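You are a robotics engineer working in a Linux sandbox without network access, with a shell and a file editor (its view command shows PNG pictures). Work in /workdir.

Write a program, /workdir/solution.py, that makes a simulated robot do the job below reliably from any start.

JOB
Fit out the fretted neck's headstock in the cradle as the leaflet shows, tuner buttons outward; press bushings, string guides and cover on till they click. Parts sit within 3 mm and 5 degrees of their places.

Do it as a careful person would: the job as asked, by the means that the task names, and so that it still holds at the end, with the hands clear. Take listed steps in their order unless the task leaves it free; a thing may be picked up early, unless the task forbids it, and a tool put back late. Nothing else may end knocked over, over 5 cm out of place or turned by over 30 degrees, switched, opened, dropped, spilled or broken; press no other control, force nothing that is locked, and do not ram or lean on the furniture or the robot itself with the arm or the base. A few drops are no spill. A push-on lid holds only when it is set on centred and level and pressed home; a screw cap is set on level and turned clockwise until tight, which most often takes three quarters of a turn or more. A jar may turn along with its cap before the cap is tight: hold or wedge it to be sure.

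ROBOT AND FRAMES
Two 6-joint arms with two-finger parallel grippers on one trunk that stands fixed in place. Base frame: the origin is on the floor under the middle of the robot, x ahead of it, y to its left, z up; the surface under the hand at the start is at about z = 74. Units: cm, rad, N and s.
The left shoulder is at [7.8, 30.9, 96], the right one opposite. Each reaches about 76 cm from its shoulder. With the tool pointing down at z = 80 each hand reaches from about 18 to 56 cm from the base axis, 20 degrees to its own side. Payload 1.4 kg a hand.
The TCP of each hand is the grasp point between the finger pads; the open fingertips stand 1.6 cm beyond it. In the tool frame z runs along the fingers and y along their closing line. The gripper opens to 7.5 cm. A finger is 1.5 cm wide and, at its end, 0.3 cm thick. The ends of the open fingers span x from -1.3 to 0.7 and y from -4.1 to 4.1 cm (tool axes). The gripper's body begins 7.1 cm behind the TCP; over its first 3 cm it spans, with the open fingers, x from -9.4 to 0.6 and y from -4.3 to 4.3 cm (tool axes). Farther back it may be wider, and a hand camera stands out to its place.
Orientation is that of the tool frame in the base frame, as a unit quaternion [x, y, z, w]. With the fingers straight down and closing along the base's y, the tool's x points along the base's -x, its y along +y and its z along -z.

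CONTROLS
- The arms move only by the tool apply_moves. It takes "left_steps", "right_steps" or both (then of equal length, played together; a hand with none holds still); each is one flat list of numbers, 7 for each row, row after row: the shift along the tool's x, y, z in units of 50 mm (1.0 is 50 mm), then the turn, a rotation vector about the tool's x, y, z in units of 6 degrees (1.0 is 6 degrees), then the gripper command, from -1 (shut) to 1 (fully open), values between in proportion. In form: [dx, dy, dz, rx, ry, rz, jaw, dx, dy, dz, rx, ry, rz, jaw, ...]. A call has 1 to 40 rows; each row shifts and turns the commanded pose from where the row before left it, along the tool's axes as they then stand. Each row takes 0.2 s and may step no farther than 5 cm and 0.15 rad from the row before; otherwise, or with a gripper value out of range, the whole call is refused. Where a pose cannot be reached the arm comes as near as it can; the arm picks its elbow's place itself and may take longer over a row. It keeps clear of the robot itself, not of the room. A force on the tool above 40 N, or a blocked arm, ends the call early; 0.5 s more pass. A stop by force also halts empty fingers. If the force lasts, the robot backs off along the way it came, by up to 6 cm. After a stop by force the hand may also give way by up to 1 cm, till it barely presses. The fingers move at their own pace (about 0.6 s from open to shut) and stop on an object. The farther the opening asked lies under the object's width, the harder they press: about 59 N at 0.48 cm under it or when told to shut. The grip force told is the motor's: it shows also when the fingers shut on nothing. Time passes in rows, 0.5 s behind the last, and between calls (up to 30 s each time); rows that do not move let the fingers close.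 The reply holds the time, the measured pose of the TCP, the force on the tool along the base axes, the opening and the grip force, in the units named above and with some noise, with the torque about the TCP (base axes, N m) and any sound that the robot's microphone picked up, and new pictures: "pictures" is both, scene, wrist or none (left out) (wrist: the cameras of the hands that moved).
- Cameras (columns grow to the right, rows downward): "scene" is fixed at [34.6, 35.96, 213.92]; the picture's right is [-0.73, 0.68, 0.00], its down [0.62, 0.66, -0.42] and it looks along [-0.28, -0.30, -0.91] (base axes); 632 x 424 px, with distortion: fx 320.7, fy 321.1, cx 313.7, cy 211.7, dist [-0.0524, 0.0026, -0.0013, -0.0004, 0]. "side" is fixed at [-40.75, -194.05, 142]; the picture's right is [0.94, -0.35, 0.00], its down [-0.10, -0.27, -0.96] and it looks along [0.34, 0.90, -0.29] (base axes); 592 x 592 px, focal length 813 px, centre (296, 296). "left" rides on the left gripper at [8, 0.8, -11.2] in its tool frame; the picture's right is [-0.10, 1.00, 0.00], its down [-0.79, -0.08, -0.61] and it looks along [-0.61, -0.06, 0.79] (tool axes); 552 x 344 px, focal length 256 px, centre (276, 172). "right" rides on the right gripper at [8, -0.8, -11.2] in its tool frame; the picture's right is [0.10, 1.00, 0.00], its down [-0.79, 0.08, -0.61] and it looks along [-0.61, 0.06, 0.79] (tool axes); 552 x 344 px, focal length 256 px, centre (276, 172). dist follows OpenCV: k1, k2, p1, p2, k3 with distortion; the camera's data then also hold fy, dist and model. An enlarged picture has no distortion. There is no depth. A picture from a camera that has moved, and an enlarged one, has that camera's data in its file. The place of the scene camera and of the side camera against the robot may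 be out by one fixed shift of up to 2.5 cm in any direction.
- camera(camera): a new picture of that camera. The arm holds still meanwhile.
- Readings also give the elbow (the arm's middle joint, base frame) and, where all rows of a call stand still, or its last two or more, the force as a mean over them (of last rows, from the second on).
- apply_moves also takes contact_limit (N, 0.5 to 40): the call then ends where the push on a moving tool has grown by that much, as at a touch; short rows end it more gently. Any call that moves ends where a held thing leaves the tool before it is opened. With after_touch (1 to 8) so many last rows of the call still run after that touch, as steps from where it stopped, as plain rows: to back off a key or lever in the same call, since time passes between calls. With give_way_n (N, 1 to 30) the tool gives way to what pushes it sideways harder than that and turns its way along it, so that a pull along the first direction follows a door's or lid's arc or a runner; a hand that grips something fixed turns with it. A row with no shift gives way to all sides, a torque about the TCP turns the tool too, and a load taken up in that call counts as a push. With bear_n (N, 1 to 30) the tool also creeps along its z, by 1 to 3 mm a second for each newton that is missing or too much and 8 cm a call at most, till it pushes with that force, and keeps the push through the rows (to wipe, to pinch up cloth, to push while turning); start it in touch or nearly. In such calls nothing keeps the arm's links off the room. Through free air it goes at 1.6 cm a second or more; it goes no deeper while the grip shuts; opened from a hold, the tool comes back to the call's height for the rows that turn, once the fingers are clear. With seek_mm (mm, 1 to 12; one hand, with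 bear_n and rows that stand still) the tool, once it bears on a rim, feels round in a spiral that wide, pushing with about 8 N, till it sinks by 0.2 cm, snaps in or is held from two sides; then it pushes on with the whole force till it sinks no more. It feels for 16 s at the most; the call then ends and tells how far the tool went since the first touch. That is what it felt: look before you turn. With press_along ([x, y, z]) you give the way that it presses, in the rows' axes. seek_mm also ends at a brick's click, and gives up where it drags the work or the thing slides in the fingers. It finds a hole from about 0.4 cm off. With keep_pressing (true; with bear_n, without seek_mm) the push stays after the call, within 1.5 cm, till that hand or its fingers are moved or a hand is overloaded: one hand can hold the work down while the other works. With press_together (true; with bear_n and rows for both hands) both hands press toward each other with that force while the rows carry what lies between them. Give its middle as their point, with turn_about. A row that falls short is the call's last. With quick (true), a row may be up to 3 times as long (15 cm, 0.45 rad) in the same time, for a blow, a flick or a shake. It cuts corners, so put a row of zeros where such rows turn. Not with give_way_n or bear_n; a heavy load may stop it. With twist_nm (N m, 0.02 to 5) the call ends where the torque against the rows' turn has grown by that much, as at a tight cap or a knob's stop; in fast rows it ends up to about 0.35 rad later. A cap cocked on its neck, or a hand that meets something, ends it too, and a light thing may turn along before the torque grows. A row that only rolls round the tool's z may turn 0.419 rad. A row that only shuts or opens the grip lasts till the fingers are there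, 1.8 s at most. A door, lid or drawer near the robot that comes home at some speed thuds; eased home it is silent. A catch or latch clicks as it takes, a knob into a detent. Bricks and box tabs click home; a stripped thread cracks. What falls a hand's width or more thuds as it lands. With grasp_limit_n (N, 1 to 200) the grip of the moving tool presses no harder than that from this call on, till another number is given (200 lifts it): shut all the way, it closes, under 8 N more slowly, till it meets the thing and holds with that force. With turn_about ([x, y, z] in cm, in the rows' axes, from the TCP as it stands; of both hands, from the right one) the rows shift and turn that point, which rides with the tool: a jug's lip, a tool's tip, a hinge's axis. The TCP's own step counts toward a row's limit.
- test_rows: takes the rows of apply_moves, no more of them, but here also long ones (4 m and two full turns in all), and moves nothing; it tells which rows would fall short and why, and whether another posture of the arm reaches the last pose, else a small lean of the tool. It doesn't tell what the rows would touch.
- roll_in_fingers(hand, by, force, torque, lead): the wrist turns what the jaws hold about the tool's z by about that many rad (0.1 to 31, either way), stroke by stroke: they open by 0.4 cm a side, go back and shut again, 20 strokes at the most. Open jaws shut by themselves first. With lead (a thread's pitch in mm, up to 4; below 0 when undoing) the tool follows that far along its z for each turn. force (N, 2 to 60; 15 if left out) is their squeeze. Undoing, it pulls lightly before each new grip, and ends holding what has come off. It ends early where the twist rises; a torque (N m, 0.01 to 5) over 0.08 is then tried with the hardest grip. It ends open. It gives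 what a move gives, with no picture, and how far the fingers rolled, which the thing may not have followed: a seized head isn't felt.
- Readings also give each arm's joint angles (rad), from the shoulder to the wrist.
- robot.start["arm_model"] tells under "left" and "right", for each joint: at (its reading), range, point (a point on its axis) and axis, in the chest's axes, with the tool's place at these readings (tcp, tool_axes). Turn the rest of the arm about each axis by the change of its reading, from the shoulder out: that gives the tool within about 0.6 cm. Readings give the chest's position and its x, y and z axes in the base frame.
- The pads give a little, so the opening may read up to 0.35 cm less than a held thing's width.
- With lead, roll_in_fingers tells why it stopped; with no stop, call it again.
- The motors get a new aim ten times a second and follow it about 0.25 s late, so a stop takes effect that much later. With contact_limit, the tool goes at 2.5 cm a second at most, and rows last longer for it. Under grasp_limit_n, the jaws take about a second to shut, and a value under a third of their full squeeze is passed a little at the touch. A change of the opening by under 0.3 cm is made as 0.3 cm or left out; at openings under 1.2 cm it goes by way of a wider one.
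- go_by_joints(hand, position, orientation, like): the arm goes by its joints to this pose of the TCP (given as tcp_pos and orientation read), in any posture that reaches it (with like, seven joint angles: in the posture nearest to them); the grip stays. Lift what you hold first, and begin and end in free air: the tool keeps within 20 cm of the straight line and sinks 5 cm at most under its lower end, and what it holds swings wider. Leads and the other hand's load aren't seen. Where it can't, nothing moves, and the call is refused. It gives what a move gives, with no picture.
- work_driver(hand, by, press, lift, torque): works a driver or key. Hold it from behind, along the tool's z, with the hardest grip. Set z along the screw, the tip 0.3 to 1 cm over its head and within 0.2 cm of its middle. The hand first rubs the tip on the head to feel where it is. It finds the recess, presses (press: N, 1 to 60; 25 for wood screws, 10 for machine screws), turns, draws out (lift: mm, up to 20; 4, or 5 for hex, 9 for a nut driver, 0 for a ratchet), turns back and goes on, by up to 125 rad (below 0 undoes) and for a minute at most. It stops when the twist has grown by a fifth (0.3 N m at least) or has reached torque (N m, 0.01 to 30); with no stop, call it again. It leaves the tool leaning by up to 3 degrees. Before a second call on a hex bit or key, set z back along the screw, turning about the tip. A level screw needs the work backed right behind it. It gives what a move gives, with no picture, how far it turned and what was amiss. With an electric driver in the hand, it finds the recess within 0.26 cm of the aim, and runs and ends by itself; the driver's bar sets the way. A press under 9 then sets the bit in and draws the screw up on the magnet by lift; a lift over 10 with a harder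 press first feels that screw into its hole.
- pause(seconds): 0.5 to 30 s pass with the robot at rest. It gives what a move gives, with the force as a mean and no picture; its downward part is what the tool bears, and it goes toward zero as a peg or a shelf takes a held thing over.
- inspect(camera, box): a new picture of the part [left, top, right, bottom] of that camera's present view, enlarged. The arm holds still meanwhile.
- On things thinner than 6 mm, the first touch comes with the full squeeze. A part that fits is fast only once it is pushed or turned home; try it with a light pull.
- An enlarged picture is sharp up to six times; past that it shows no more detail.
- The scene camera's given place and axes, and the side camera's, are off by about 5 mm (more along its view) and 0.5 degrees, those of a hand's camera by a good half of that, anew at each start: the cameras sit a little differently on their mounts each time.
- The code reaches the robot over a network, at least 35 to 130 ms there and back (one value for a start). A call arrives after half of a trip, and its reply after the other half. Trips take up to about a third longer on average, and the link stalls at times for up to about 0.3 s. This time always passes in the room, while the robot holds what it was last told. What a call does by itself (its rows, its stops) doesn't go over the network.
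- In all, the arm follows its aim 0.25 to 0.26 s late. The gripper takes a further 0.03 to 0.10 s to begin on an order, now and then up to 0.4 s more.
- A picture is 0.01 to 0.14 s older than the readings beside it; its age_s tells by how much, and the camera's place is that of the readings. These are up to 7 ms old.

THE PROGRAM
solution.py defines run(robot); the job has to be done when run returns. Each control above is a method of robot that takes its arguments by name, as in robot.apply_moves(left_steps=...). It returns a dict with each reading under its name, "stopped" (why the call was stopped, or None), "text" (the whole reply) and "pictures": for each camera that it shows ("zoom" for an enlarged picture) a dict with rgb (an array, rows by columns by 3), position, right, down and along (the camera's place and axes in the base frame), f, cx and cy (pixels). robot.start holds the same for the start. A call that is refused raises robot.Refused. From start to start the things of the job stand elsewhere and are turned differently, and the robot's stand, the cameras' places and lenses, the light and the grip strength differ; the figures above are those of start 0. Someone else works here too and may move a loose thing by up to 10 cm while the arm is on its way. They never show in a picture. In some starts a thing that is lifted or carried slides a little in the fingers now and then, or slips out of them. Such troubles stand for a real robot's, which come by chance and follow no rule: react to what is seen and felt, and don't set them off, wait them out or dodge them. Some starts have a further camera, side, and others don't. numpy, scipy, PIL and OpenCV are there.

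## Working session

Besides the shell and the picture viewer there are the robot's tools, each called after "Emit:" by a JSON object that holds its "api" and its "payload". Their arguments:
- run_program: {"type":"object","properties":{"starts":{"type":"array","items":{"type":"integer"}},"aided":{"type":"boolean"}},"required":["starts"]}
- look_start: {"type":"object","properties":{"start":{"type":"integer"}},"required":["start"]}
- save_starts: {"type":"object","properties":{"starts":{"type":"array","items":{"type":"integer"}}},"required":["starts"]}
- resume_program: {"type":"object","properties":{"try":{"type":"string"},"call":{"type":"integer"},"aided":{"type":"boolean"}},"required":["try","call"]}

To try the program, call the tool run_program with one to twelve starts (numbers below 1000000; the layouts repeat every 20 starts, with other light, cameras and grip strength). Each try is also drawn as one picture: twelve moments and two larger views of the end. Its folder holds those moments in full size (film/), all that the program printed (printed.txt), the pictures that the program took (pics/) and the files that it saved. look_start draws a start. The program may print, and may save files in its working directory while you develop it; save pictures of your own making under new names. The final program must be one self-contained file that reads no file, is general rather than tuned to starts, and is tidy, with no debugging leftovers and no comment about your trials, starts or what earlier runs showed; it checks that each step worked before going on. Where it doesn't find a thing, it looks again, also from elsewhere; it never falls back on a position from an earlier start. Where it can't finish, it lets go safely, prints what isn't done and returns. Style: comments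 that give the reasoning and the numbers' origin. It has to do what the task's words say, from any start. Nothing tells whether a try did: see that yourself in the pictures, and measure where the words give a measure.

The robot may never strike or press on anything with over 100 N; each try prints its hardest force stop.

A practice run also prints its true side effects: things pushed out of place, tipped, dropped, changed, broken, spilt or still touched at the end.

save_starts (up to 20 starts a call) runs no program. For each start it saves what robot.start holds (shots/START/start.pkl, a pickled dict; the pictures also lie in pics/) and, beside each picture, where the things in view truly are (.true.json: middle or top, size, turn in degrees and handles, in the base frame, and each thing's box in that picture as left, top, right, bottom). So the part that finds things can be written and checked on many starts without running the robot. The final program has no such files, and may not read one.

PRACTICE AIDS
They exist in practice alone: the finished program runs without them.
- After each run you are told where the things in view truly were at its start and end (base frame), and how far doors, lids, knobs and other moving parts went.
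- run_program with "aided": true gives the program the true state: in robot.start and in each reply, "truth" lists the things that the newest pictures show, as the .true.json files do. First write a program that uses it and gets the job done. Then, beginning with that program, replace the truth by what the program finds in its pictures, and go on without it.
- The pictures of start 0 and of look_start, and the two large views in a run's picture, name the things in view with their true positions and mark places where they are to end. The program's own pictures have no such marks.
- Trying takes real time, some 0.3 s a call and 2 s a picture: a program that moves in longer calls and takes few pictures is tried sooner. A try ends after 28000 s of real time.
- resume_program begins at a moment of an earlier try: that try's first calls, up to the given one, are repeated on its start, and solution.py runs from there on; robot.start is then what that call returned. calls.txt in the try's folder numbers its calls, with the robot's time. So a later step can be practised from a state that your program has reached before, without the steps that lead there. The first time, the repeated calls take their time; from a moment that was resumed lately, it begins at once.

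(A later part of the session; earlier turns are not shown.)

```bash
cd /workdir && cat src/5_scene.py
```

```text
# ------------------------------------------------------------------- what is known of the bench

class Belief:
    """The joint covariance of everything that is estimated; each member keeps its own mean."""

    def __init__(self):
        self.P, self.members = np.zeros((0, 0)), []

    def add(self, member, covariance):
        slot = slice(len(self.P), len(self.P) + len(covariance))
        self.P = np.pad(self.P, (0, len(covariance)))
        self.P[slot, slot] = covariance
        self.members.append(member)
        return slot

    def fade(self, slot, keep, sigma):
        self.P[slot] *= keep[:, None]
        self.P[:, slot] *= keep
        self.P[slot, slot] += np.diag((1 - keep ** 2) * sigma ** 2)

    def fuse(self, state, information, pull):
        """Iterated Kalman update.  state() gives the measurement's offset and its sensitivity."""
        done = np.zeros(len(self.P))
        for _ in range(3):
            offset, A = state()
            gain = self.P @ A.T @ np.linalg.inv(np.eye(6) + information @ A @ self.P @ A.T)
            change = gain @ (information @ (offset + A @ done) + pull) - done
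            for member in self.members:
                member.correct(change[member.slot])
            done += change
            if abs(A @ change).max() < 0.02:
                break
        self.P -= gain @ information @ A @ self.P
        self.P = (self.P + self.P.T) / 2


class Kind:
    """A sort of thing: its shape, point of balance and weight, how it can lie, and where fingers can take it.

    tilts: the turns (degrees about x and y) that lay it on a flat top, commonest first.
    turns: its symmetry about z; 0 if it is round.  support: the share of its edges that a picture must show."""

    def __init__(self, name, shape, balance=(0, 0, 0), tilts=(), holds=(), count=1, turns=1, weight=0.0, support=0.35):
        self.name, self.shape, self.balance, self.weight = name, shape, np.array(balance, float), weight
        self.holds, self.count, self.turns, self.support = holds, count, turns, support
        self.rests = [self.set_down(rot(np.r_[tilt, 0] * DEG)) for tilt in tilts]

    def set_down(self, R):
        """The pose with these axes that stands on z = 0, with the point of balance over the origin."""
        return pose(R, np.r_[-(R @ self.balance)[:2], -(self.shape.corners @ R[2]).min()])


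class Hold:
    """Where the pads meet a part: closing along one of its axes, or (axis None) any way across z."""

    def __init__(self, height, axis, width, depth, cost=0.0, along=0.0):
        self.point, self.width = np.array([along, 0, height]), width
        self.axis = None if axis is None else np.eye(3)['xyz'.index(axis)]
        self.depth, self.cost = depth, cost           # depth: how far the fingertips reach below the point


TUNER = Kind('machine head', tuner_shape(), (0, 0.45, 0.8), [(0, 0), (0, 90), (0, -90), (90, 0), (-138, 0)], count=6,
             holds=[Hold(2.9, None, 0.6, 0.7), Hold(0.65, 'x', 2.0, 0.35, cost=1.0)])
BUSHING = Kind('bushing', bushing_shape(), (0, 0, 0.82), [(0, 0), (0, 69), (0, 90), (0, 180)], count=6, turns=0,
               holds=[Hold(0.9, None, 1.5, 0.38), Hold(0.6, 'z', 1.2, 0.35, cost=2.0)])
# A guide mirrors what is round it, so that much of its outline never shows.
GUIDE = Kind('string guide', guide_shape(), (0, 0, 1.24), [(0, 90), (0, 69), (0, 180)], count=2, turns=0, support=0.22,
             holds=[Hold(1.3, None, 1.2, 0.35), Hold(0.86, 'z', 1.7, 0.35, cost=2.0)])
COVER = Kind('cover', cover_shape(), (0, 0, 0.8), [(0, 0), (180, 0), (90, 0)], turns=2,
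             holds=[Hold(0.92, 'y', 1.9, 0.33), Hold(0.92, 'x', 3.4, 0.33, cost=0.5), Hold(0.6, 'z', 1.2, 0.35, cost=1.0)])
NUT = Kind('nut', nut_shape(), (0, 0, 0.57), [(0, 0), (0, 90), (0, 180)], turns=2,
           holds=[Hold(0.85, 'x', 0.6, 0.25), Hold(0.85, 'y', 4.3, 0.25, cost=1.0), Hold(0.57, 'z', 1.15, 0.2, cost=0.5)])
PARTS = [TUNER, BUSHING, GUIDE, COVER, NUT]
CRADLE, BLOCK = Kind('cradle', cradle_shape()), Kind('block', block_shape())
NECK = Kind('neck', neck_shape(), (-26.3, 0, 1.4), weight=4.0, holds=[Hold(1.7, 'y', 4.75, 1.1, along=-26.3)])


def scatter(T, middle, sigmas):
    """Covariance of a thing's twist, from sigmas along and about the axes of the frame that T is given in."""
    A = adjoint(pose(T[:3, :3].T, middle))
    return (A * np.square(sigmas)) @ A.T


def doubt(T, middle, sideways, height, tilt, turn):
    return scatter(T, middle, [sideways, sideways, height, tilt, tilt, turn])


class Thing:
    """A thing on the bench, in a hand or fitted to another thing; T is in its holder's frame, if it has one."""

    def __init__(self, belief, kind, T, covariance):
        self.belief, self.kind, self.shape = belief, kind, kind.shape
        self.slot = belief.add(self, covariance)
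        self.hold = None
        self.put(T, covariance)

    def put(self, T, covariance, holder=None):
        self.T, self.holder = T, holder
        self.belief.P[self.slot] = self.belief.P[:, self.slot] = 0
        self.loosen(covariance)

    def loosen(self, covariance):
        if not self.kind.turns:                       # spin about a round thing's axis means nothing
            covariance = covariance * np.outer(*[np.arange(6) < 5] * 2)
        self.belief.P[self.slot, self.slot] += covariance

    def correct(self, change):
        self.T = self.T @ twist(change)

    @property
    def pose(self):
        return self.holder.pose @ self.T if self.holder else self.T

    @property
    def place(self):
        return apply(self.pose, self.kind.balance)

    def sensitivity(self):
        J = self.holder.sensitivity() if self.holder else np.zeros((6, len(self.belief.P)))
        J[:, self.slot] = adjoint(self.pose)
        return J


class Fingers:
    """A hand's two fingers, as something to be measured in a picture."""

    def __init__(self, arm):
        self.holder, self.sensitivity = arm, arm.sensitivity
        pair = arm.fingers(np.eye(4))
        self.shape = Shape([Solid(apply(T, s.corners)) for shape, T in pair for s in shape.solids],
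                           [apply(T, shape.corners[shape.creases]) for shape, T in pair])
        self.kind = Kind('fingers', self.shape)

    @property
    def pose(self):
        return self.holder.tool


class Scene:
    """The arms, the things found so far, and the means to look at them and to move among them."""

    def __init__(self, robot):
        self.robot, self.belief = robot, Belief()
        self.arms = [Arm(robot, side, self.belief) for side in ('left', 'right')]
        self.cradle = self.block = self.neck = None
        self.parts = []

    @property
    def things(self):
        return [t for t in (self.cradle, self.block, self.neck) if t] + self.parts

    def other(self, arm):
        return self.arms[arm is self.arms[0]]

    def floor(self, point):
        """Height of the top that a loose part at this place lies on."""
        height = BENCH_Z
        for thing in filter(None, (self.cradle, self.block, self.neck)):
            x, y, _ = apply(inv(thing.pose), point)
            if thing.kind is BLOCK and abs(x) < BLOCK_HALF_X and abs(y) < BLOCK_HALF_Y:
                height = max(height, BENCH_Z + BLOCK_TOP)
            if thing.kind is CRADLE and -BOARD_LENGTH < x - BOARD_END < 0 and abs(y) < BOARD_HALF:
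                height = max(height, BENCH_Z + (PLATE_TOP if PLATE_BACK < x < PLATE_FRONT else BOARD_TOP))
            if thing.kind is NECK and thing.holder not in self.arms and thing.shape.solids[0].distance(np.array([[x, y, 0.5]]))[0] < 0:
                height = max(height, thing.pose[2, 3] + HEAD_TOP)
        return height

    # --- looking

    def picture(self, arm, point, radius):
        """An enlarged picture that shows at least this radius round the point."""
        whole = self.robot.start['pictures'][arm.side]
        size = np.array(whole['rgb'].shape[1::-1])
        X = apply(inv(arm.camera), point)
        half = size / 2 * np.clip(2 * radius * whole['f'] / max(X[2], 1) / size[1], 1 / 6, 1)
        middle = np.clip(X[:2] / max(X[2], 1) * whole['f'] + [whole['cx'], whole['cy']], half, size - half)
        if half[0] > 0.48 * size[0]:
            picture = self.robot.camera(camera=arm.side)['pictures'][arm.side]
        else:
            picture = self.robot.inspect(camera=arm.side, box=np.r_[middle - half, middle + half].tolist())['pictures']['zoom']
        arm.arrive(arm.kin.refine(arm.camera_pose(picture) @ inv(arm.mount), arm.q))
        view = View(picture)
        view.arm = arm
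        return view

    def screens(self, view, thing=None):
        """What may stand between the camera and a thing."""
        back, found = inv(view.arm.camera), []
        for other in self.things:
            if other is not thing:
                found.append((other.shape, other.pose, 0.02 if other in self.parts else -0.04))
        for arm in self.arms:
            if not (isinstance(thing, Fingers) and thing.holder is arm):
                near = arm is view.arm or arm is getattr(thing, 'holder', None)
                found += [(shape, T, 0.05 if near else 0.15) for shape, T in arm.fingers()]
            found.append((GRIPPER if arm is view.arm else HAND_BODY, arm.tool, 0.0))
        kept = []
        for shape, T, margin in found:
            X = apply(back @ T, shape.middle)
            beside = abs(view.project(X) - view.size / 2) - view.size / 2
            if X[2] < 2 * shape.radius or beside.max() < 2 * shape.radius * view.f / X[2]:
                kept.append((shape, back @ T, margin))
        return kept

    def relation(self, view, thing):
        """A thing's pose in the camera's frame, and how its twist there depends on the filter's numbers."""
        A = adjoint(inv(thing.pose)) @ (thing.sensitivity() - view.arm.sensitivity(camera=True))
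        return inv(view.arm.camera) @ thing.pose, A

    def fit(self, view, thing):
        T, A = self.relation(view, thing)
        return Fit(view, thing.shape, T, A @ self.belief.P @ A.T, self.screens(view, thing))

    def shown(self, view, shape, T, skip=None):
        """The share of a shape that lies within the picture with nothing before it."""
        points = apply(inv(view.arm.camera) @ T, shape.skin[::3])
        seen = view.inside(view.project(points))
        for other, P, margin in self.screens(view, skip):
            back = inv(P)
            for solid in other.solids:
                seen &= ~solid.hides(apply(back, points), back[:3, 3], min(margin, 0) - 0.1)
        return seen.mean()

    def accept(self, view, thing, fit):
        def state():
            T, A = self.relation(view, thing)
            return untwist(inv(T) @ fit.T), A
        soften = np.linalg.inv(np.eye(6) + fit.information @ fit.slack)
        self.belief.fuse(state, soften @ fit.information, soften @ fit.pull)

    def measure(self, view, thing):
        """Updates the filter from a thing's edges.  None if it is out of view, else whether it was there."""
        fit = self.fit(view, thing)
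        if fit.count < 20:
            return None
        if fit.support < thing.kind.support or fit.surprise > 6:
            return False
        self.accept(view, thing, fit)
        return True

    # --- keeping clear

    def room(self, arm, T, width, skip=(), limit=1.2, planning=False):
        """Least room round the hand at T, negative in a collision.  Plans leave out its load and the other arm."""
        centres, radii = arm.balls(T)
        bodies = arm.fingers(T, width) + [(HAND_BODY, T)]
        if not planning:
            others, other_radii = self.other(arm).balls(self.other(arm).tool)
            limit = min(limit, (norm(centres[:, None] - others, axis=2) - radii[:, None] - other_radii).min())
            bodies += [(arm.held.shape, T @ arm.held.T)] if arm.held else []
        limit = gap(HAND_BODY, T, TRUNK, np.eye(4), limit)
        obstacles = [(t.shape, t.pose) for t in self.things if t.holder is not arm and t not in skip]
        if self.cradle:
            obstacles.append((ROOM, self.cradle.T))
            local = apply(inv(self.cradle.T), centres[:7])
            limit = min(limit, *((solid.distance(local) - radii[:7] + 0.5).min() for solid in ROOM.solids))
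        for shape, P in bodies:
            limit = min(limit, apply(P, shape.corners)[:, 2].min() - BENCH_Z + 0.15)
            for obstacle in obstacles:
                if limit < -0.5:
                    return limit
                limit = gap(shape, P, *obstacle, limit)
        return limit

    def route(self, arm, goal):
        """Legs (lists of poses) that bring the hand to the goal clear of everything, or None."""
        start = arm.tool
        ends = [(P[:2, 3], min(0.5, self.room(arm, P, arm.width)) - 0.1) for P in (start, goal)]

        def clear(P):                                 # 1.2 cm on the way, less only right by a tight end
            return self.room(arm, P, arm.width) >= min(1.2, *(room + 0.5 * norm(P[:2, 3] - end) for end, room in ends))
        top = max(start[2, 3], goal[2, 3])
        ways = [[]] + [[raised(P, top + h - P[2, 3]) for P in (start, goal)] for h in (0, 1.5, 3.5, 7, 13)]
        ways += [[raised(start, top + h - start[2, 3]), self.ready(arm), raised(goal, top + h - goal[2, 3])] for h in (0, 7)]
        for stops in ways:
            stops = [start, *stops, goal]
            legs = [arm.straight(a, b) for a, b in zip(stops, stops[1:]) if abs(a - b).max() > 0.01]
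            poses = [P for leg in legs for P in leg]
            if not poses:
                return []
            if np.isfinite(arm.strain(poses, margin=0.01)).all() and all(map(clear, poses)):
                if arm.allows([arm.joints_for(P) for P in poses[::-2][::-1]]):
                    return legs
        return None

    def ready(self, arm, outward=0.0):
        """A pose high in front of the shoulder, swung away from the other arm by that angle."""
        heading = outward * np.sign(arm.foot[1])
        return pose(tool_axes(heading, 10 * DEG), np.r_[arm.foot[:2], 97] + 27 * np.array([np.cos(heading), np.sin(heading), 0]))

    def park(self, arm):
        """Swings an arm out to its own side, away from the work."""
        goal = self.ready(arm, 40 * DEG)
        if norm(arm.tool[:3, 3] - goal[:3, 3]) > 5:
            self.travel(arm, goal, make_way=False)

    def travel(self, arm, goal, within=0.6, make_way=True):
        legs = self.route(arm, goal)
        if legs is None and make_way and self.other(arm).held is None:
            self.park(self.other(arm))
            legs = self.route(arm, goal)
        if legs is None:
            raise Setback(f'no clear way for the {arm.side} arm')
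        self.take(arm, legs)
        if norm(arm.tool[:3, 3] - goal[:3, 3]) > within:
            arm.move(goal, within=within)

    def take(self, arm, legs):
        pace = 1.0 if arm.held is None else 0.3 if arm.held is self.neck else 0.7
        for leg in legs:
            arm.follow([arm.joints_for(P) for P in leg], pace)

    def viewpoints(self, arm, point, distances, pitches=range(-25, 56, 10), yaws=range(-80, 81, 16)):
        """Tool poses from which the point shows above the fingers, and what each costs the arm."""
        sight = arm.lens[:3, :3] @ unit(np.array([0, -0.42, 1]))
        heading = bearing(point - arm.foot)
        axes = [tool_axes(heading + y * DEG, p * DEG) for y in yaws for p in pitches]
        poses = np.array([pose(R, point - R @ (arm.lens[:3, 3] + d * sight)) for R in axes for d in distances])
        return poses, arm.strain(poses) + np.where(poses[:, 2, 3] < BENCH_Z + 7, np.inf, 0)

    def go_best(self, choices, make_way=True):
        """Goes to the cheapest of (arm, poses, costs) that is clear and can be reached; returns that arm."""
        ranked = sorted(((c, i, j) for i, (_, _, costs) in enumerate(choices) for j, c in enumerate(costs) if np.isfinite(c)))
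        for attempt in range(2):
            tried = 0
            for _, i, j in ranked[:150]:
                arm, goal = choices[i][0], choices[i][1][j]
                if tried < 4 and self.room(arm, goal, arm.width) > 1.1:
                    tried += 1
                    if (legs := self.route(arm, goal)) is not None:
                        self.take(arm, legs)
                        return arm
            for arm, _, _ in choices:
                if attempt == 0 and make_way and self.other(arm).held is None:
                    self.park(self.other(arm))
        raise Setback('no place to look from')

    def look_at(self, point, radius, arms, distance=28.0, slope=30 * DEG, heading=None, make_way=True):
        """A picture of the point from about that distance, angle off the vertical and heading."""
        choices = []
        for arm in arms:
            poses, costs = self.viewpoints(arm, point, distance * np.array([0.85, 1, 1.2, 1.45]))
            rays = point - (poses @ arm.lens)[:, :3, 3]
            costs = costs + 4 * abs(np.arccos(-rays[:, 2] / norm(rays, axis=1)) - slope)
            costs += 2 * abs(np.log(norm(rays, axis=1) / distance)) + 0.01 * norm(poses[:, :3, 3] - arm.tool[:3, 3], axis=1)
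            if heading is not None:
                costs += 1 - np.cos(bearing(rays.T) - heading)
            choices.append((arm, poses, costs))
        return self.picture(self.go_best(choices, make_way), point, radius)


    def in_sight(self, arm, point):
        """Whether a point shows well within a hand's picture, above its fingers."""
        x, y, z = apply(inv(arm.camera), point)
        return 12 < z < 50 and abs(x) < 0.8 * z and -0.55 * z < y < -0.05 * z

    def watching(self, arm, point, radius):
        """A picture of the point, from where the hand is if that will do."""
        if self.in_sight(arm, point):
            return self.picture(arm, point, radius)
        return self.look_at(point, radius, [arm], 32, 40 * DEG, make_way=False)
```

```bash
cd /workdir && cat src/6_evidence.py src/7_survey.py
```

```text
# ----------------------------------------------------------------------------- finding things

def on_level(view, pixels, height):
    """Where the rays through these pixels meet a level plane."""
    camera = view.arm.camera
    rays = np.c_[(np.reshape(pixels, (-1, 2)) - view.centre) / view.f, np.ones(np.size(pixels) // 2)] @ camera[:3, :3].T
    points = camera[:3, 3] + rays * (height - camera[2, 3]) / np.minimum(rays[:, 2:], -0.05)
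    return points.reshape(np.shape(pixels)[:-1] + (3,))


class Evidence:
    """What a picture shows of loose parts: the edges and colours that nothing known explains."""

    def __init__(self, scene, view, sought=None):
        self.scene, self.view, self.back = scene, view, inv(view.arm.camera)
        self.screens = scene.screens(view, sought)
        self.scale = view.f / norm(on_level(view, view.size / 2, BENCH_Z) - view.arm.camera[:3, 3])
        self.cell = int(np.clip(self.scale / 10, 2, 6))
        self.ground, lines = self.grounds()
        margin = np.ones((1 + 2 * int(1.5 + 0.06 * self.scale),) * 2, np.uint8)
        self.free = cv2.erode(((self.ground > 0) & (lines == 0)).astype(np.uint8), margin).astype(np.float32)
        self.colours = self.finishes()

    def grounds(self):
        """Labels for the open tops (1 beyond the bench, 2 bench, 3 and up the large things), and the edges known on them."""
        view = self.view
        ground, lines = np.ones(view.tensor.shape[:2], np.uint8), np.zeros(view.tensor.shape[:2], np.uint8)
        bench = np.mgrid[BENCH_X[0]:BENCH_X[1]:20j, BENCH_Y[0]:BENCH_Y[1]:9j].reshape(2, -1).T
        view.fill(ground, apply(self.back @ self.scene.cradle.T, level(bench, 0)), 2)
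        tops = {CRADLE.shape: [oblong((BOARD_END - BOARD_LENGTH, BOARD_END), span(0, BOARD_HALF), BOARD_TOP),
                               oblong((PLATE_BACK, PLATE_FRONT), span(0, PLATE_HALF), PLATE_TOP)],
                BLOCK.shape: [oblong(span(0, BLOCK_HALF_X), span(0, BLOCK_HALF_Y), BLOCK_TOP)],
                NECK.shape: [level(HEAD_OUTLINE, HEAD_TOP)]}
        holes = {CRADLE.shape: [oblong(span(x, POCKET_HALF), span(y, POCKET_HALF), PLATE_TOP) for x, y in POSTS],
                 NECK.shape: [ring(HOLE_RADIUS, HEAD_TOP, x, y) for x, y in POSTS]
                 + [oblong(span(RECESS_X, RECESS_HALF_X), span(0, RECESS_HALF_Y), HEAD_TOP)]}
        label = 3
        for shape, T, _ in self.screens:
            for solid in shape.solids:
                view.fill(ground, apply(T, solid.corners), 0)
            for top in tops.get(shape, []):
                view.fill(ground, apply(T, np.linspace(top, np.roll(top, 1, 0), 12).reshape(-1, 3)), label)
                label += 1
            for hole in holes.get(shape, []):
                view.fill(ground, apply(T, hole), 0)
            if shape in tops:
                x, y = view.project(apply(T, view.edges(shape, T, step=2)[0])).round().astype(int).T
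                lines[y, x] = 1
                for solid in shape.solids:
                    if solid.finish:
                        view.fill(lines, apply(T, solid.corners), 1)
        return ground, lines

    def finishes(self):
        """For each finish, how much a pixel speaks for it rather than for the top beneath (-0.5 to 1)."""
        view = self.view
        red, green, blue = cv2.split(cv2.GaussianBlur(view.rgb, (0, 0), 1))
        total = red + green + blue + 30
        tint = cv2.merge([(red - blue) / total, (green - red) / total, np.log(total)])
        usual, sigma = np.zeros_like(tint), 2 * self.scale / 8
        small, labels = view.shrink(tint, 8), cv2.resize(self.ground, tuple(view.size // 8), interpolation=cv2.INTER_NEAREST)
        for label in np.unique(labels[labels > 0]):
            mean = np.median(small[labels == label], axis=0)
            for _ in range(2):                        # a local mean that leaves out what differs
                weight = (labels == label) * np.exp(-(((small - mean) / [0.05, 0.03, 0.4]) ** 2).sum(2)).astype(np.float32) + 1e-6
                mean = cv2.GaussianBlur(small * weight[..., None], (0, 0), sigma) / cv2.GaussianBlur(weight, (0, 0), sigma)[..., None]
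            usual[self.ground == label] = cv2.resize(mean, tuple(view.size))[self.ground == label]
        yellow, greenish, light = cv2.split(tint - usual)
        # Shadows only darken, and by less than half.
        odd = (yellow / 0.07) ** 2 + (greenish / 0.04) ** 2 + (np.maximum(light, 0) / 0.3) ** 2 + (np.maximum(-light - 0.5, 0) / 0.3) ** 2
        odd = odd / (1 + odd)
        gold = np.clip(np.minimum(yellow - 0.05, tint[..., 0] - 0.17) / 0.1, 0, 1)
        pale = np.clip(light / 0.4 + 0.7, 0, 1)
        maps = np.array([0.7 * odd + 0.8 * gold - 0.5, 1.3 * odd * pale - gold - 0.45, 1.1 * odd - gold - 0.3])
        return maps * (self.ground > 0)

    def spots(self):
        """Places with unexplained edges in more than one direction, the plainest first."""
        view = self.view
        energy = view.tensor[..., 0] + view.tensor[..., 2]
        free = self.free * (self.ground > 1)
        weight = free * energy / (energy + (2 * view.soft) ** 2) ** 2
        xx, xy, yy = cv2.split(cv2.GaussianBlur(view.tensor * weight[..., None], (0, 0), 0.45 * self.scale))
        corner = (xx + yy) / 2 - np.hypot((xx - yy) / 2, xy)
        corner += 0.08 * cv2.GaussianBlur(np.maximum(self.colours.max(0), 0) * free, (0, 0), 0.45 * self.scale)
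        top = cv2.dilate(corner, np.ones((int(2 * self.scale) | 1,) * 2, np.uint8))
        y, x = np.nonzero((corner == top) & (top > 0.03))
        return [self.lift(np.array([x[i], y[i]]), 0.8) for i in np.argsort(-top[y, x])]

    def lift(self, pixel, height):
        """The point on a pixel's ray at this height over whatever lies beneath it."""
        for z in np.arange(5, -0.05, -0.05):
            point = on_level(self.view, pixel, BENCH_Z + z + height)
            if self.scene.floor(point) >= BENCH_Z + z - 0.025:
                break
        return point

    def guesses(self, point, kinds):
        """Ways in which a part may lie so that it covers this point, likeliest first."""
        view, cell, found = self.view, self.cell, []
        edge_maps = view.edge_maps(cell) * view.shrink(self.free, cell)
        colour_maps = np.array([view.shrink(layer, cell) for layer in self.colours])
        floor = self.scene.floor(point)
        for kind in kinds:
            cells = int(0.8 * kind.shape.radius * self.scale / cell) + 2
            for rank, rest in enumerate(kind.rests):
                turns = kind.turns if abs(rest[2, 2]) > 0.99 else 1
                count = int(np.ceil((8 + 8 * kind.shape.radius) / turns)) if turns else 1
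                for yaw in np.arange(count) * 2 * np.pi / count / max(turns, 1):
                    T = self.back @ at(point[0], point[1], floor, yaw) @ rest
                    points, normals = view.edges(kind.shape, T, step=1.5 * cell)
                    if len(points) >= 12:
                        pixels, layers = view.surface(kind.shape, T, 2 * cell)
                        score = view.votes(edge_maps, normals, view.project(apply(T, points)), cells, cell) - 0.2 * len(points)
                        score += 0.5 * view.votes(colour_maps, layers, pixels, cells, cell) - (rank > 0)
                        found.append((score.max(), kind, rank, yaw, view.project(apply(T, kind.balance)) + peak(score, cell)))
        return sorted(found, key=lambda entry: -entry[0])

    def worth(self, fit):
        """How much a fitted part explains, in cm of outline."""
        view = self.view
        pixels, layers = view.surface(fit.shape, fit.T, 2)
        x, y = np.clip(pixels.round().astype(int), 0, view.size - 1).T
        colour = 2.5 * self.colours[layers, y, x].sum() * (2 / self.scale) ** 2
        x, y = fit.pixels.round().astype(int).T
        return colour + ((fit.match - 0.4) * (0.3 + 0.7 * self.free[y, x])).sum() * 4 / self.scale

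    def trial(self, kind, T, level=True):
        """(worth, kind, pose, fit, level) for a part that lies about at T: flat on its top, or propped up on something."""
        height, tilt = (0.15, 3 * DEG) if level else (0.3, 10 * DEG)
        fit = Fit(self.view, kind.shape, self.back @ T, doubt(T, kind.balance, 0.1, height, tilt, 8 * DEG), self.screens)
        worth = self.worth(fit) - 0.03 * fit.surprise ** 2 if fit.count else -np.inf
        return worth, kind, T, fit, level

    def identify(self, point, kinds=PARTS):
        """The trial of the part that best explains the picture at this point; or None."""
        found, tried, guesses = [], [], self.guesses(point, kinds)
        for score, kind, rank, yaw, pixel in guesses:
            if tried.count(kind) < 4 and score > 0.4 * guesses[0][0]:
                tried.append(kind)
                rest = kind.rests[rank]
                height = apply(rest, kind.balance)[2]
                # On the very edge of a top, the ray may just miss the top that bears the part.
                places = [self.lift(pixel + self.scale * np.array(shift), height) for shift in ((0, 0), (0.3, 0), (-0.3, 0), (0, 0.3), (0, -0.3))]
                for floor in {round(self.scene.floor(place), 2) for place in places}:
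                    place = on_level(self.view, pixel, floor + height)
                    worth, *trial = self.trial(kind, at(*place[:2], floor, yaw) @ rest)
                    found.append((worth - 0.3 * (rank > 0) - 0.3 * (abs(floor - self.scene.floor(place)) > 0.1), *trial))
        if not found:
            return None
        best = max(found, key=lambda entry: entry[0])
        _, kind, T, _, _ = best
        if kind is NUT:                               # its grooves match one step off, too
            best = max([best] + [self.trial(kind, T @ at(0, y, 0)) for y in span(0, GROOVE_STEP)], key=lambda entry: entry[0])
        propped = self.trial(kind, best[2], level=False)
        return propped if propped[0] > 1.1 * best[0] + 0.5 else best


def lying(T, sideways, turn):
    """Covariance of a large thing that lies flat on the bench."""
    return doubt(T, np.zeros(3), sideways, 0.03, 0.05 * DEG, turn)


class Survey:
    """Finds the cradle, the neck and the small parts, and finds them again when they have moved."""

    # A third to a half of what a true part of each kind explains at the least.
    LEAST_WORTH = {TUNER: 7.0, BUSHING: 2.5, GUIDE: 0.3, COVER: 4.5, NUT: 4.5}

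    def __init__(self, scene):
        self.scene, self.rounds = scene, 0

    # --- large things

    def locate(self, view, kind, middle, reach, yaws):
        """The fit of a large thing, sought by the edges round its origin in a square of the bench; or None."""
        back, found = inv(view.arm.camera), []
        screens = [screen for screen in self.scene.screens(view) if screen[0] is not kind.shape]
        steps = np.linspace(-reach, reach, 2 + int(reach / 3))
        for place in np.stack(np.meshgrid(steps, steps), -1).reshape(-1, 2) + middle[:2]:
            for yaw in yaws:
                T = back @ at(*place, BENCH_Z, yaw)
                origin = view.project(T[:3, 3])
                if not view.inside(origin):
                    continue
                points, normals = view.edges(kind.shape, T, screens)
                near = norm(points, axis=1) < 12
                if near.sum() > 40:
                    cells = int(4 * view.f / T[2, 3] / 2)
                    score = view.votes(view.edge_maps(2), normals[near], view.project(apply(T, points[near])), cells, 2)
                    found.append((score.max() / np.sqrt(near.sum()), at(*on_level(view, origin + peak(score, 2), BENCH_Z), yaw)))
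        best = (0.55, None)
        for _, P in sorted(found, key=lambda entry: -entry[0])[:5]:
            fit = Fit(view, kind.shape, back @ P, doubt(P, np.zeros(3), 0.6, 0.8, 3 * DEG, 3 * DEG), screens)
            # Long straight edges match anywhere along them: only a thing's telling end proves it.
            whole = view.inside(view.project(apply(fit.T, ring(5, 1.5, sides=8)))).all()
            if fit.count > 80 and whole and fit.support > best[0]:
                best = (fit.support, fit)
        return best[1]

    def enter(self, view, kind, fit, thing=None):
        """Takes a newly found large thing into the filter."""
        seen = view.arm.camera @ fit.T
        T = at(*on_level(view, view.project(fit.T[:3, 3]), BENCH_Z), bearing(seen[:, 0]))
        thing = thing or Thing(self.scene.belief, kind, T, np.zeros((6, 6)))
        thing.put(T, lying(T, 5, 10 * DEG))
        self.scene.accept(view, thing, fit)
        return thing

    def find_fixtures(self):
        """Looks from high above, close to the shoulders, where nothing stands in the way."""
        scene = self.scene
        for arm in scene.arms:
            scene.travel(arm, raised(scene.ready(arm), 3), within=2)
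            for opening in (arm.OPEN, 1.2):
                arm.grip(opening)
                scene.measure(scene.picture(arm, arm.tool[:3, 3], 2.5 + opening / 2.5), Fingers(arm))
        for inward, pitch in ((35, 22), (25, 0), (45, 30), (15, 15), (45, 10), (25, 35)):
            for arm in scene.arms[::-1]:
                heading = -inward * DEG * np.sign(arm.foot[1])
                place = np.r_[arm.foot[:2], 101] + 24 * np.array([np.cos(heading), np.sin(heading), 0])
                scene.travel(arm, pose(tool_axes(heading, pitch * DEG), place), within=2)
                view = scene.picture(arm, apply(arm.camera, 30 * UP), 30)
                for thing in scene.things:
                    scene.measure(view, thing)
                # Both lie across the bench before the robot, the neck on the near side.
                if not scene.cradle and (fit := self.locate(view, CRADLE, (50, 2), 18, np.array([84, 90, 96]) * DEG)):
                    scene.cradle = self.enter(view, CRADLE, fit)
                if not scene.neck and (fit := self.locate(view, NECK, (36, -7), 20, np.arange(78, 103, 6) * DEG)):
                    scene.neck = self.enter(view, NECK, fit)
            if scene.cradle and scene.neck:
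                return
        raise Setback('the cradle and the neck were not both found')

    def seek(self, kind, T, thing=None):
        """Looks from several sides for a large thing that lies within some 10 cm of this pose; or None."""
        scene = self.scene
        arms = [arm for arm in scene.arms if not arm.held]
        for heading, slope in ((None, 25), (-50 * DEG, 35), (50 * DEG, 35)):
            view = scene.look_at(T[:3, 3], 18, arms, 38, slope * DEG, heading)
            for other in (scene.cradle, scene.neck):
                if other is not thing and other.holder not in scene.arms:
                    scene.measure(view, other)
            if fit := self.locate(view, kind, T[:3, 3], 11, bearing(T[:, 0]) + np.arange(-24, 25, 6) * DEG):
                return self.enter(view, kind, fit, thing)
        return None

    def calibrate(self):
        """Each arm looks at the large things in several postures, which shows its errors."""
        scene = self.scene
        for arm in scene.arms[::-1]:
            scene.park(scene.other(arm))
            for thing, slope, turn in ((scene.cradle, 35, 0), (scene.neck, 10, 0), (scene.neck, 50, 50),
                                       (scene.cradle, 50, -50), (scene.cradle, 45, 50)):
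                point = thing.T[:3, 3] + UP
                heading = bearing(point - arm.foot) + turn * DEG
                view = scene.look_at(point, 9, [arm], 30, slope * DEG, heading)
                for other in scene.things:
                    scene.measure(view, other)
        scene.block = self.seek(BLOCK, scene.cradle.T @ at(BLOCK_X, BLOCK_Y, 0))

    # --- small parts

    def take_in(self, view, point):
        """The part that a close picture shows at this point, entered in the filter; or None."""
        scene = self.scene
        for thing in scene.things:
            if norm(thing.place - point) < thing.shape.radius + 6:
                scene.measure(view, thing)
        found = Evidence(scene, view).identify(point)
        if not found:
            return None
        worth, kind, T, fit, level = found
        if worth < self.LEAST_WORTH[kind] or fit.support < 1.45 * kind.support or scene.shown(view, kind.shape, T) < 0.55:
            return None
        part = Thing(scene.belief, kind, T, doubt(T, kind.balance, 2, *((0.04, 1.5 * DEG) if level else (0.3, 12 * DEG)), 30 * DEG))
        scene.accept(view, part, fit)
        scene.parts.append(part)
        return part

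    def confirm(self, arm, part, closely=False):
        """Measures a part between the fingers that are about to take it, and makes sure that it is still there."""
        scene, point = self.scene, part.place
        if part is scene.neck:                        # its sides look the same all along: the other hand checks the headstock
            views = [scene.watching(scene.other(arm), apply(part.pose, UP), 9), scene.picture(arm, point, 8)]
        else:
            views = [scene.picture(arm, point, 4.5 if closely else max(2.6, part.shape.radius + 0.5))]
        if closely:
            part.loosen(doubt(part.T, part.kind.balance, 0.15, 0.02, 0.3 * DEG, 2 * DEG / part.shape.radius))
        for view in views:
            for thing in [Fingers(view.arm)] + scene.things:
                if thing is not part and norm(apply(thing.pose, thing.shape.middle) - point) < thing.shape.radius + 6:
                    scene.measure(view, thing)
            there = scene.measure(view, part)
            if closely and part is not scene.neck:
                evidence = Evidence(scene, view, part)
                other = evidence.identify(point)
                there = there and not (other and other[0] > 1.15 * evidence.trial(part.kind, part.pose)[0] + 1)
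            if not there:
                if part is not scene.neck:
                    scene.parts.remove(part)
                raise Setback(f'the {part.kind.name} is not where it was', point)

    def scan(self, view):
        """Forgets the loose parts that a picture does not bear out, and looks closely at all that it leaves unexplained."""
        scene = self.scene
        for thing in scene.things:
            loose = thing in scene.parts and thing.holder is None
            if scene.measure(view, thing) is False and loose and scene.shown(view, thing.shape, thing.pose, thing) > 0.7:
                scene.parts.remove(thing)
        tried = []
        while len(tried) < 14:
            spots = [p for p in Evidence(scene, view).spots() if sum(norm(p - q) < 1.2 for q in tried) < 2]
            if not spots:
                return
            tried.append(spots[0])
            if not self.take_in(scene.picture(view.arm, spots[0], 4.5), spots[0]):
                tried.append(spots[0])

    def tiles(self):
        """Middles of patches that cover the open part of the bench, in a winding order."""
        xs, ys = np.linspace(BENCH_X[1] - 7, -15, 5), np.linspace(BENCH_Y[0] + 6, BENCH_Y[1] - 5, 3)
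        grid = [(x, y, 0) for i, x in enumerate(xs) for y in ys[::(-1) ** i] if x > -8 or y > 0]
        return apply(self.scene.cradle.T, grid)

    def search(self, done, points=None):
        """Scans patch after patch until done() holds; each round looks from another side."""
        scene = self.scene
        heading, slope = [(None, 22), (70 * DEG, 35), (-70 * DEG, 35), (None, 5)][self.rounds % 4]
        for point in self.tiles() if points is None else points:
            if done():
                return True
            self.scan(scene.look_at(point, 8, [arm for arm in scene.arms if not arm.held], 34, slope * DEG, heading))
        self.rounds += 1
        return done()
```

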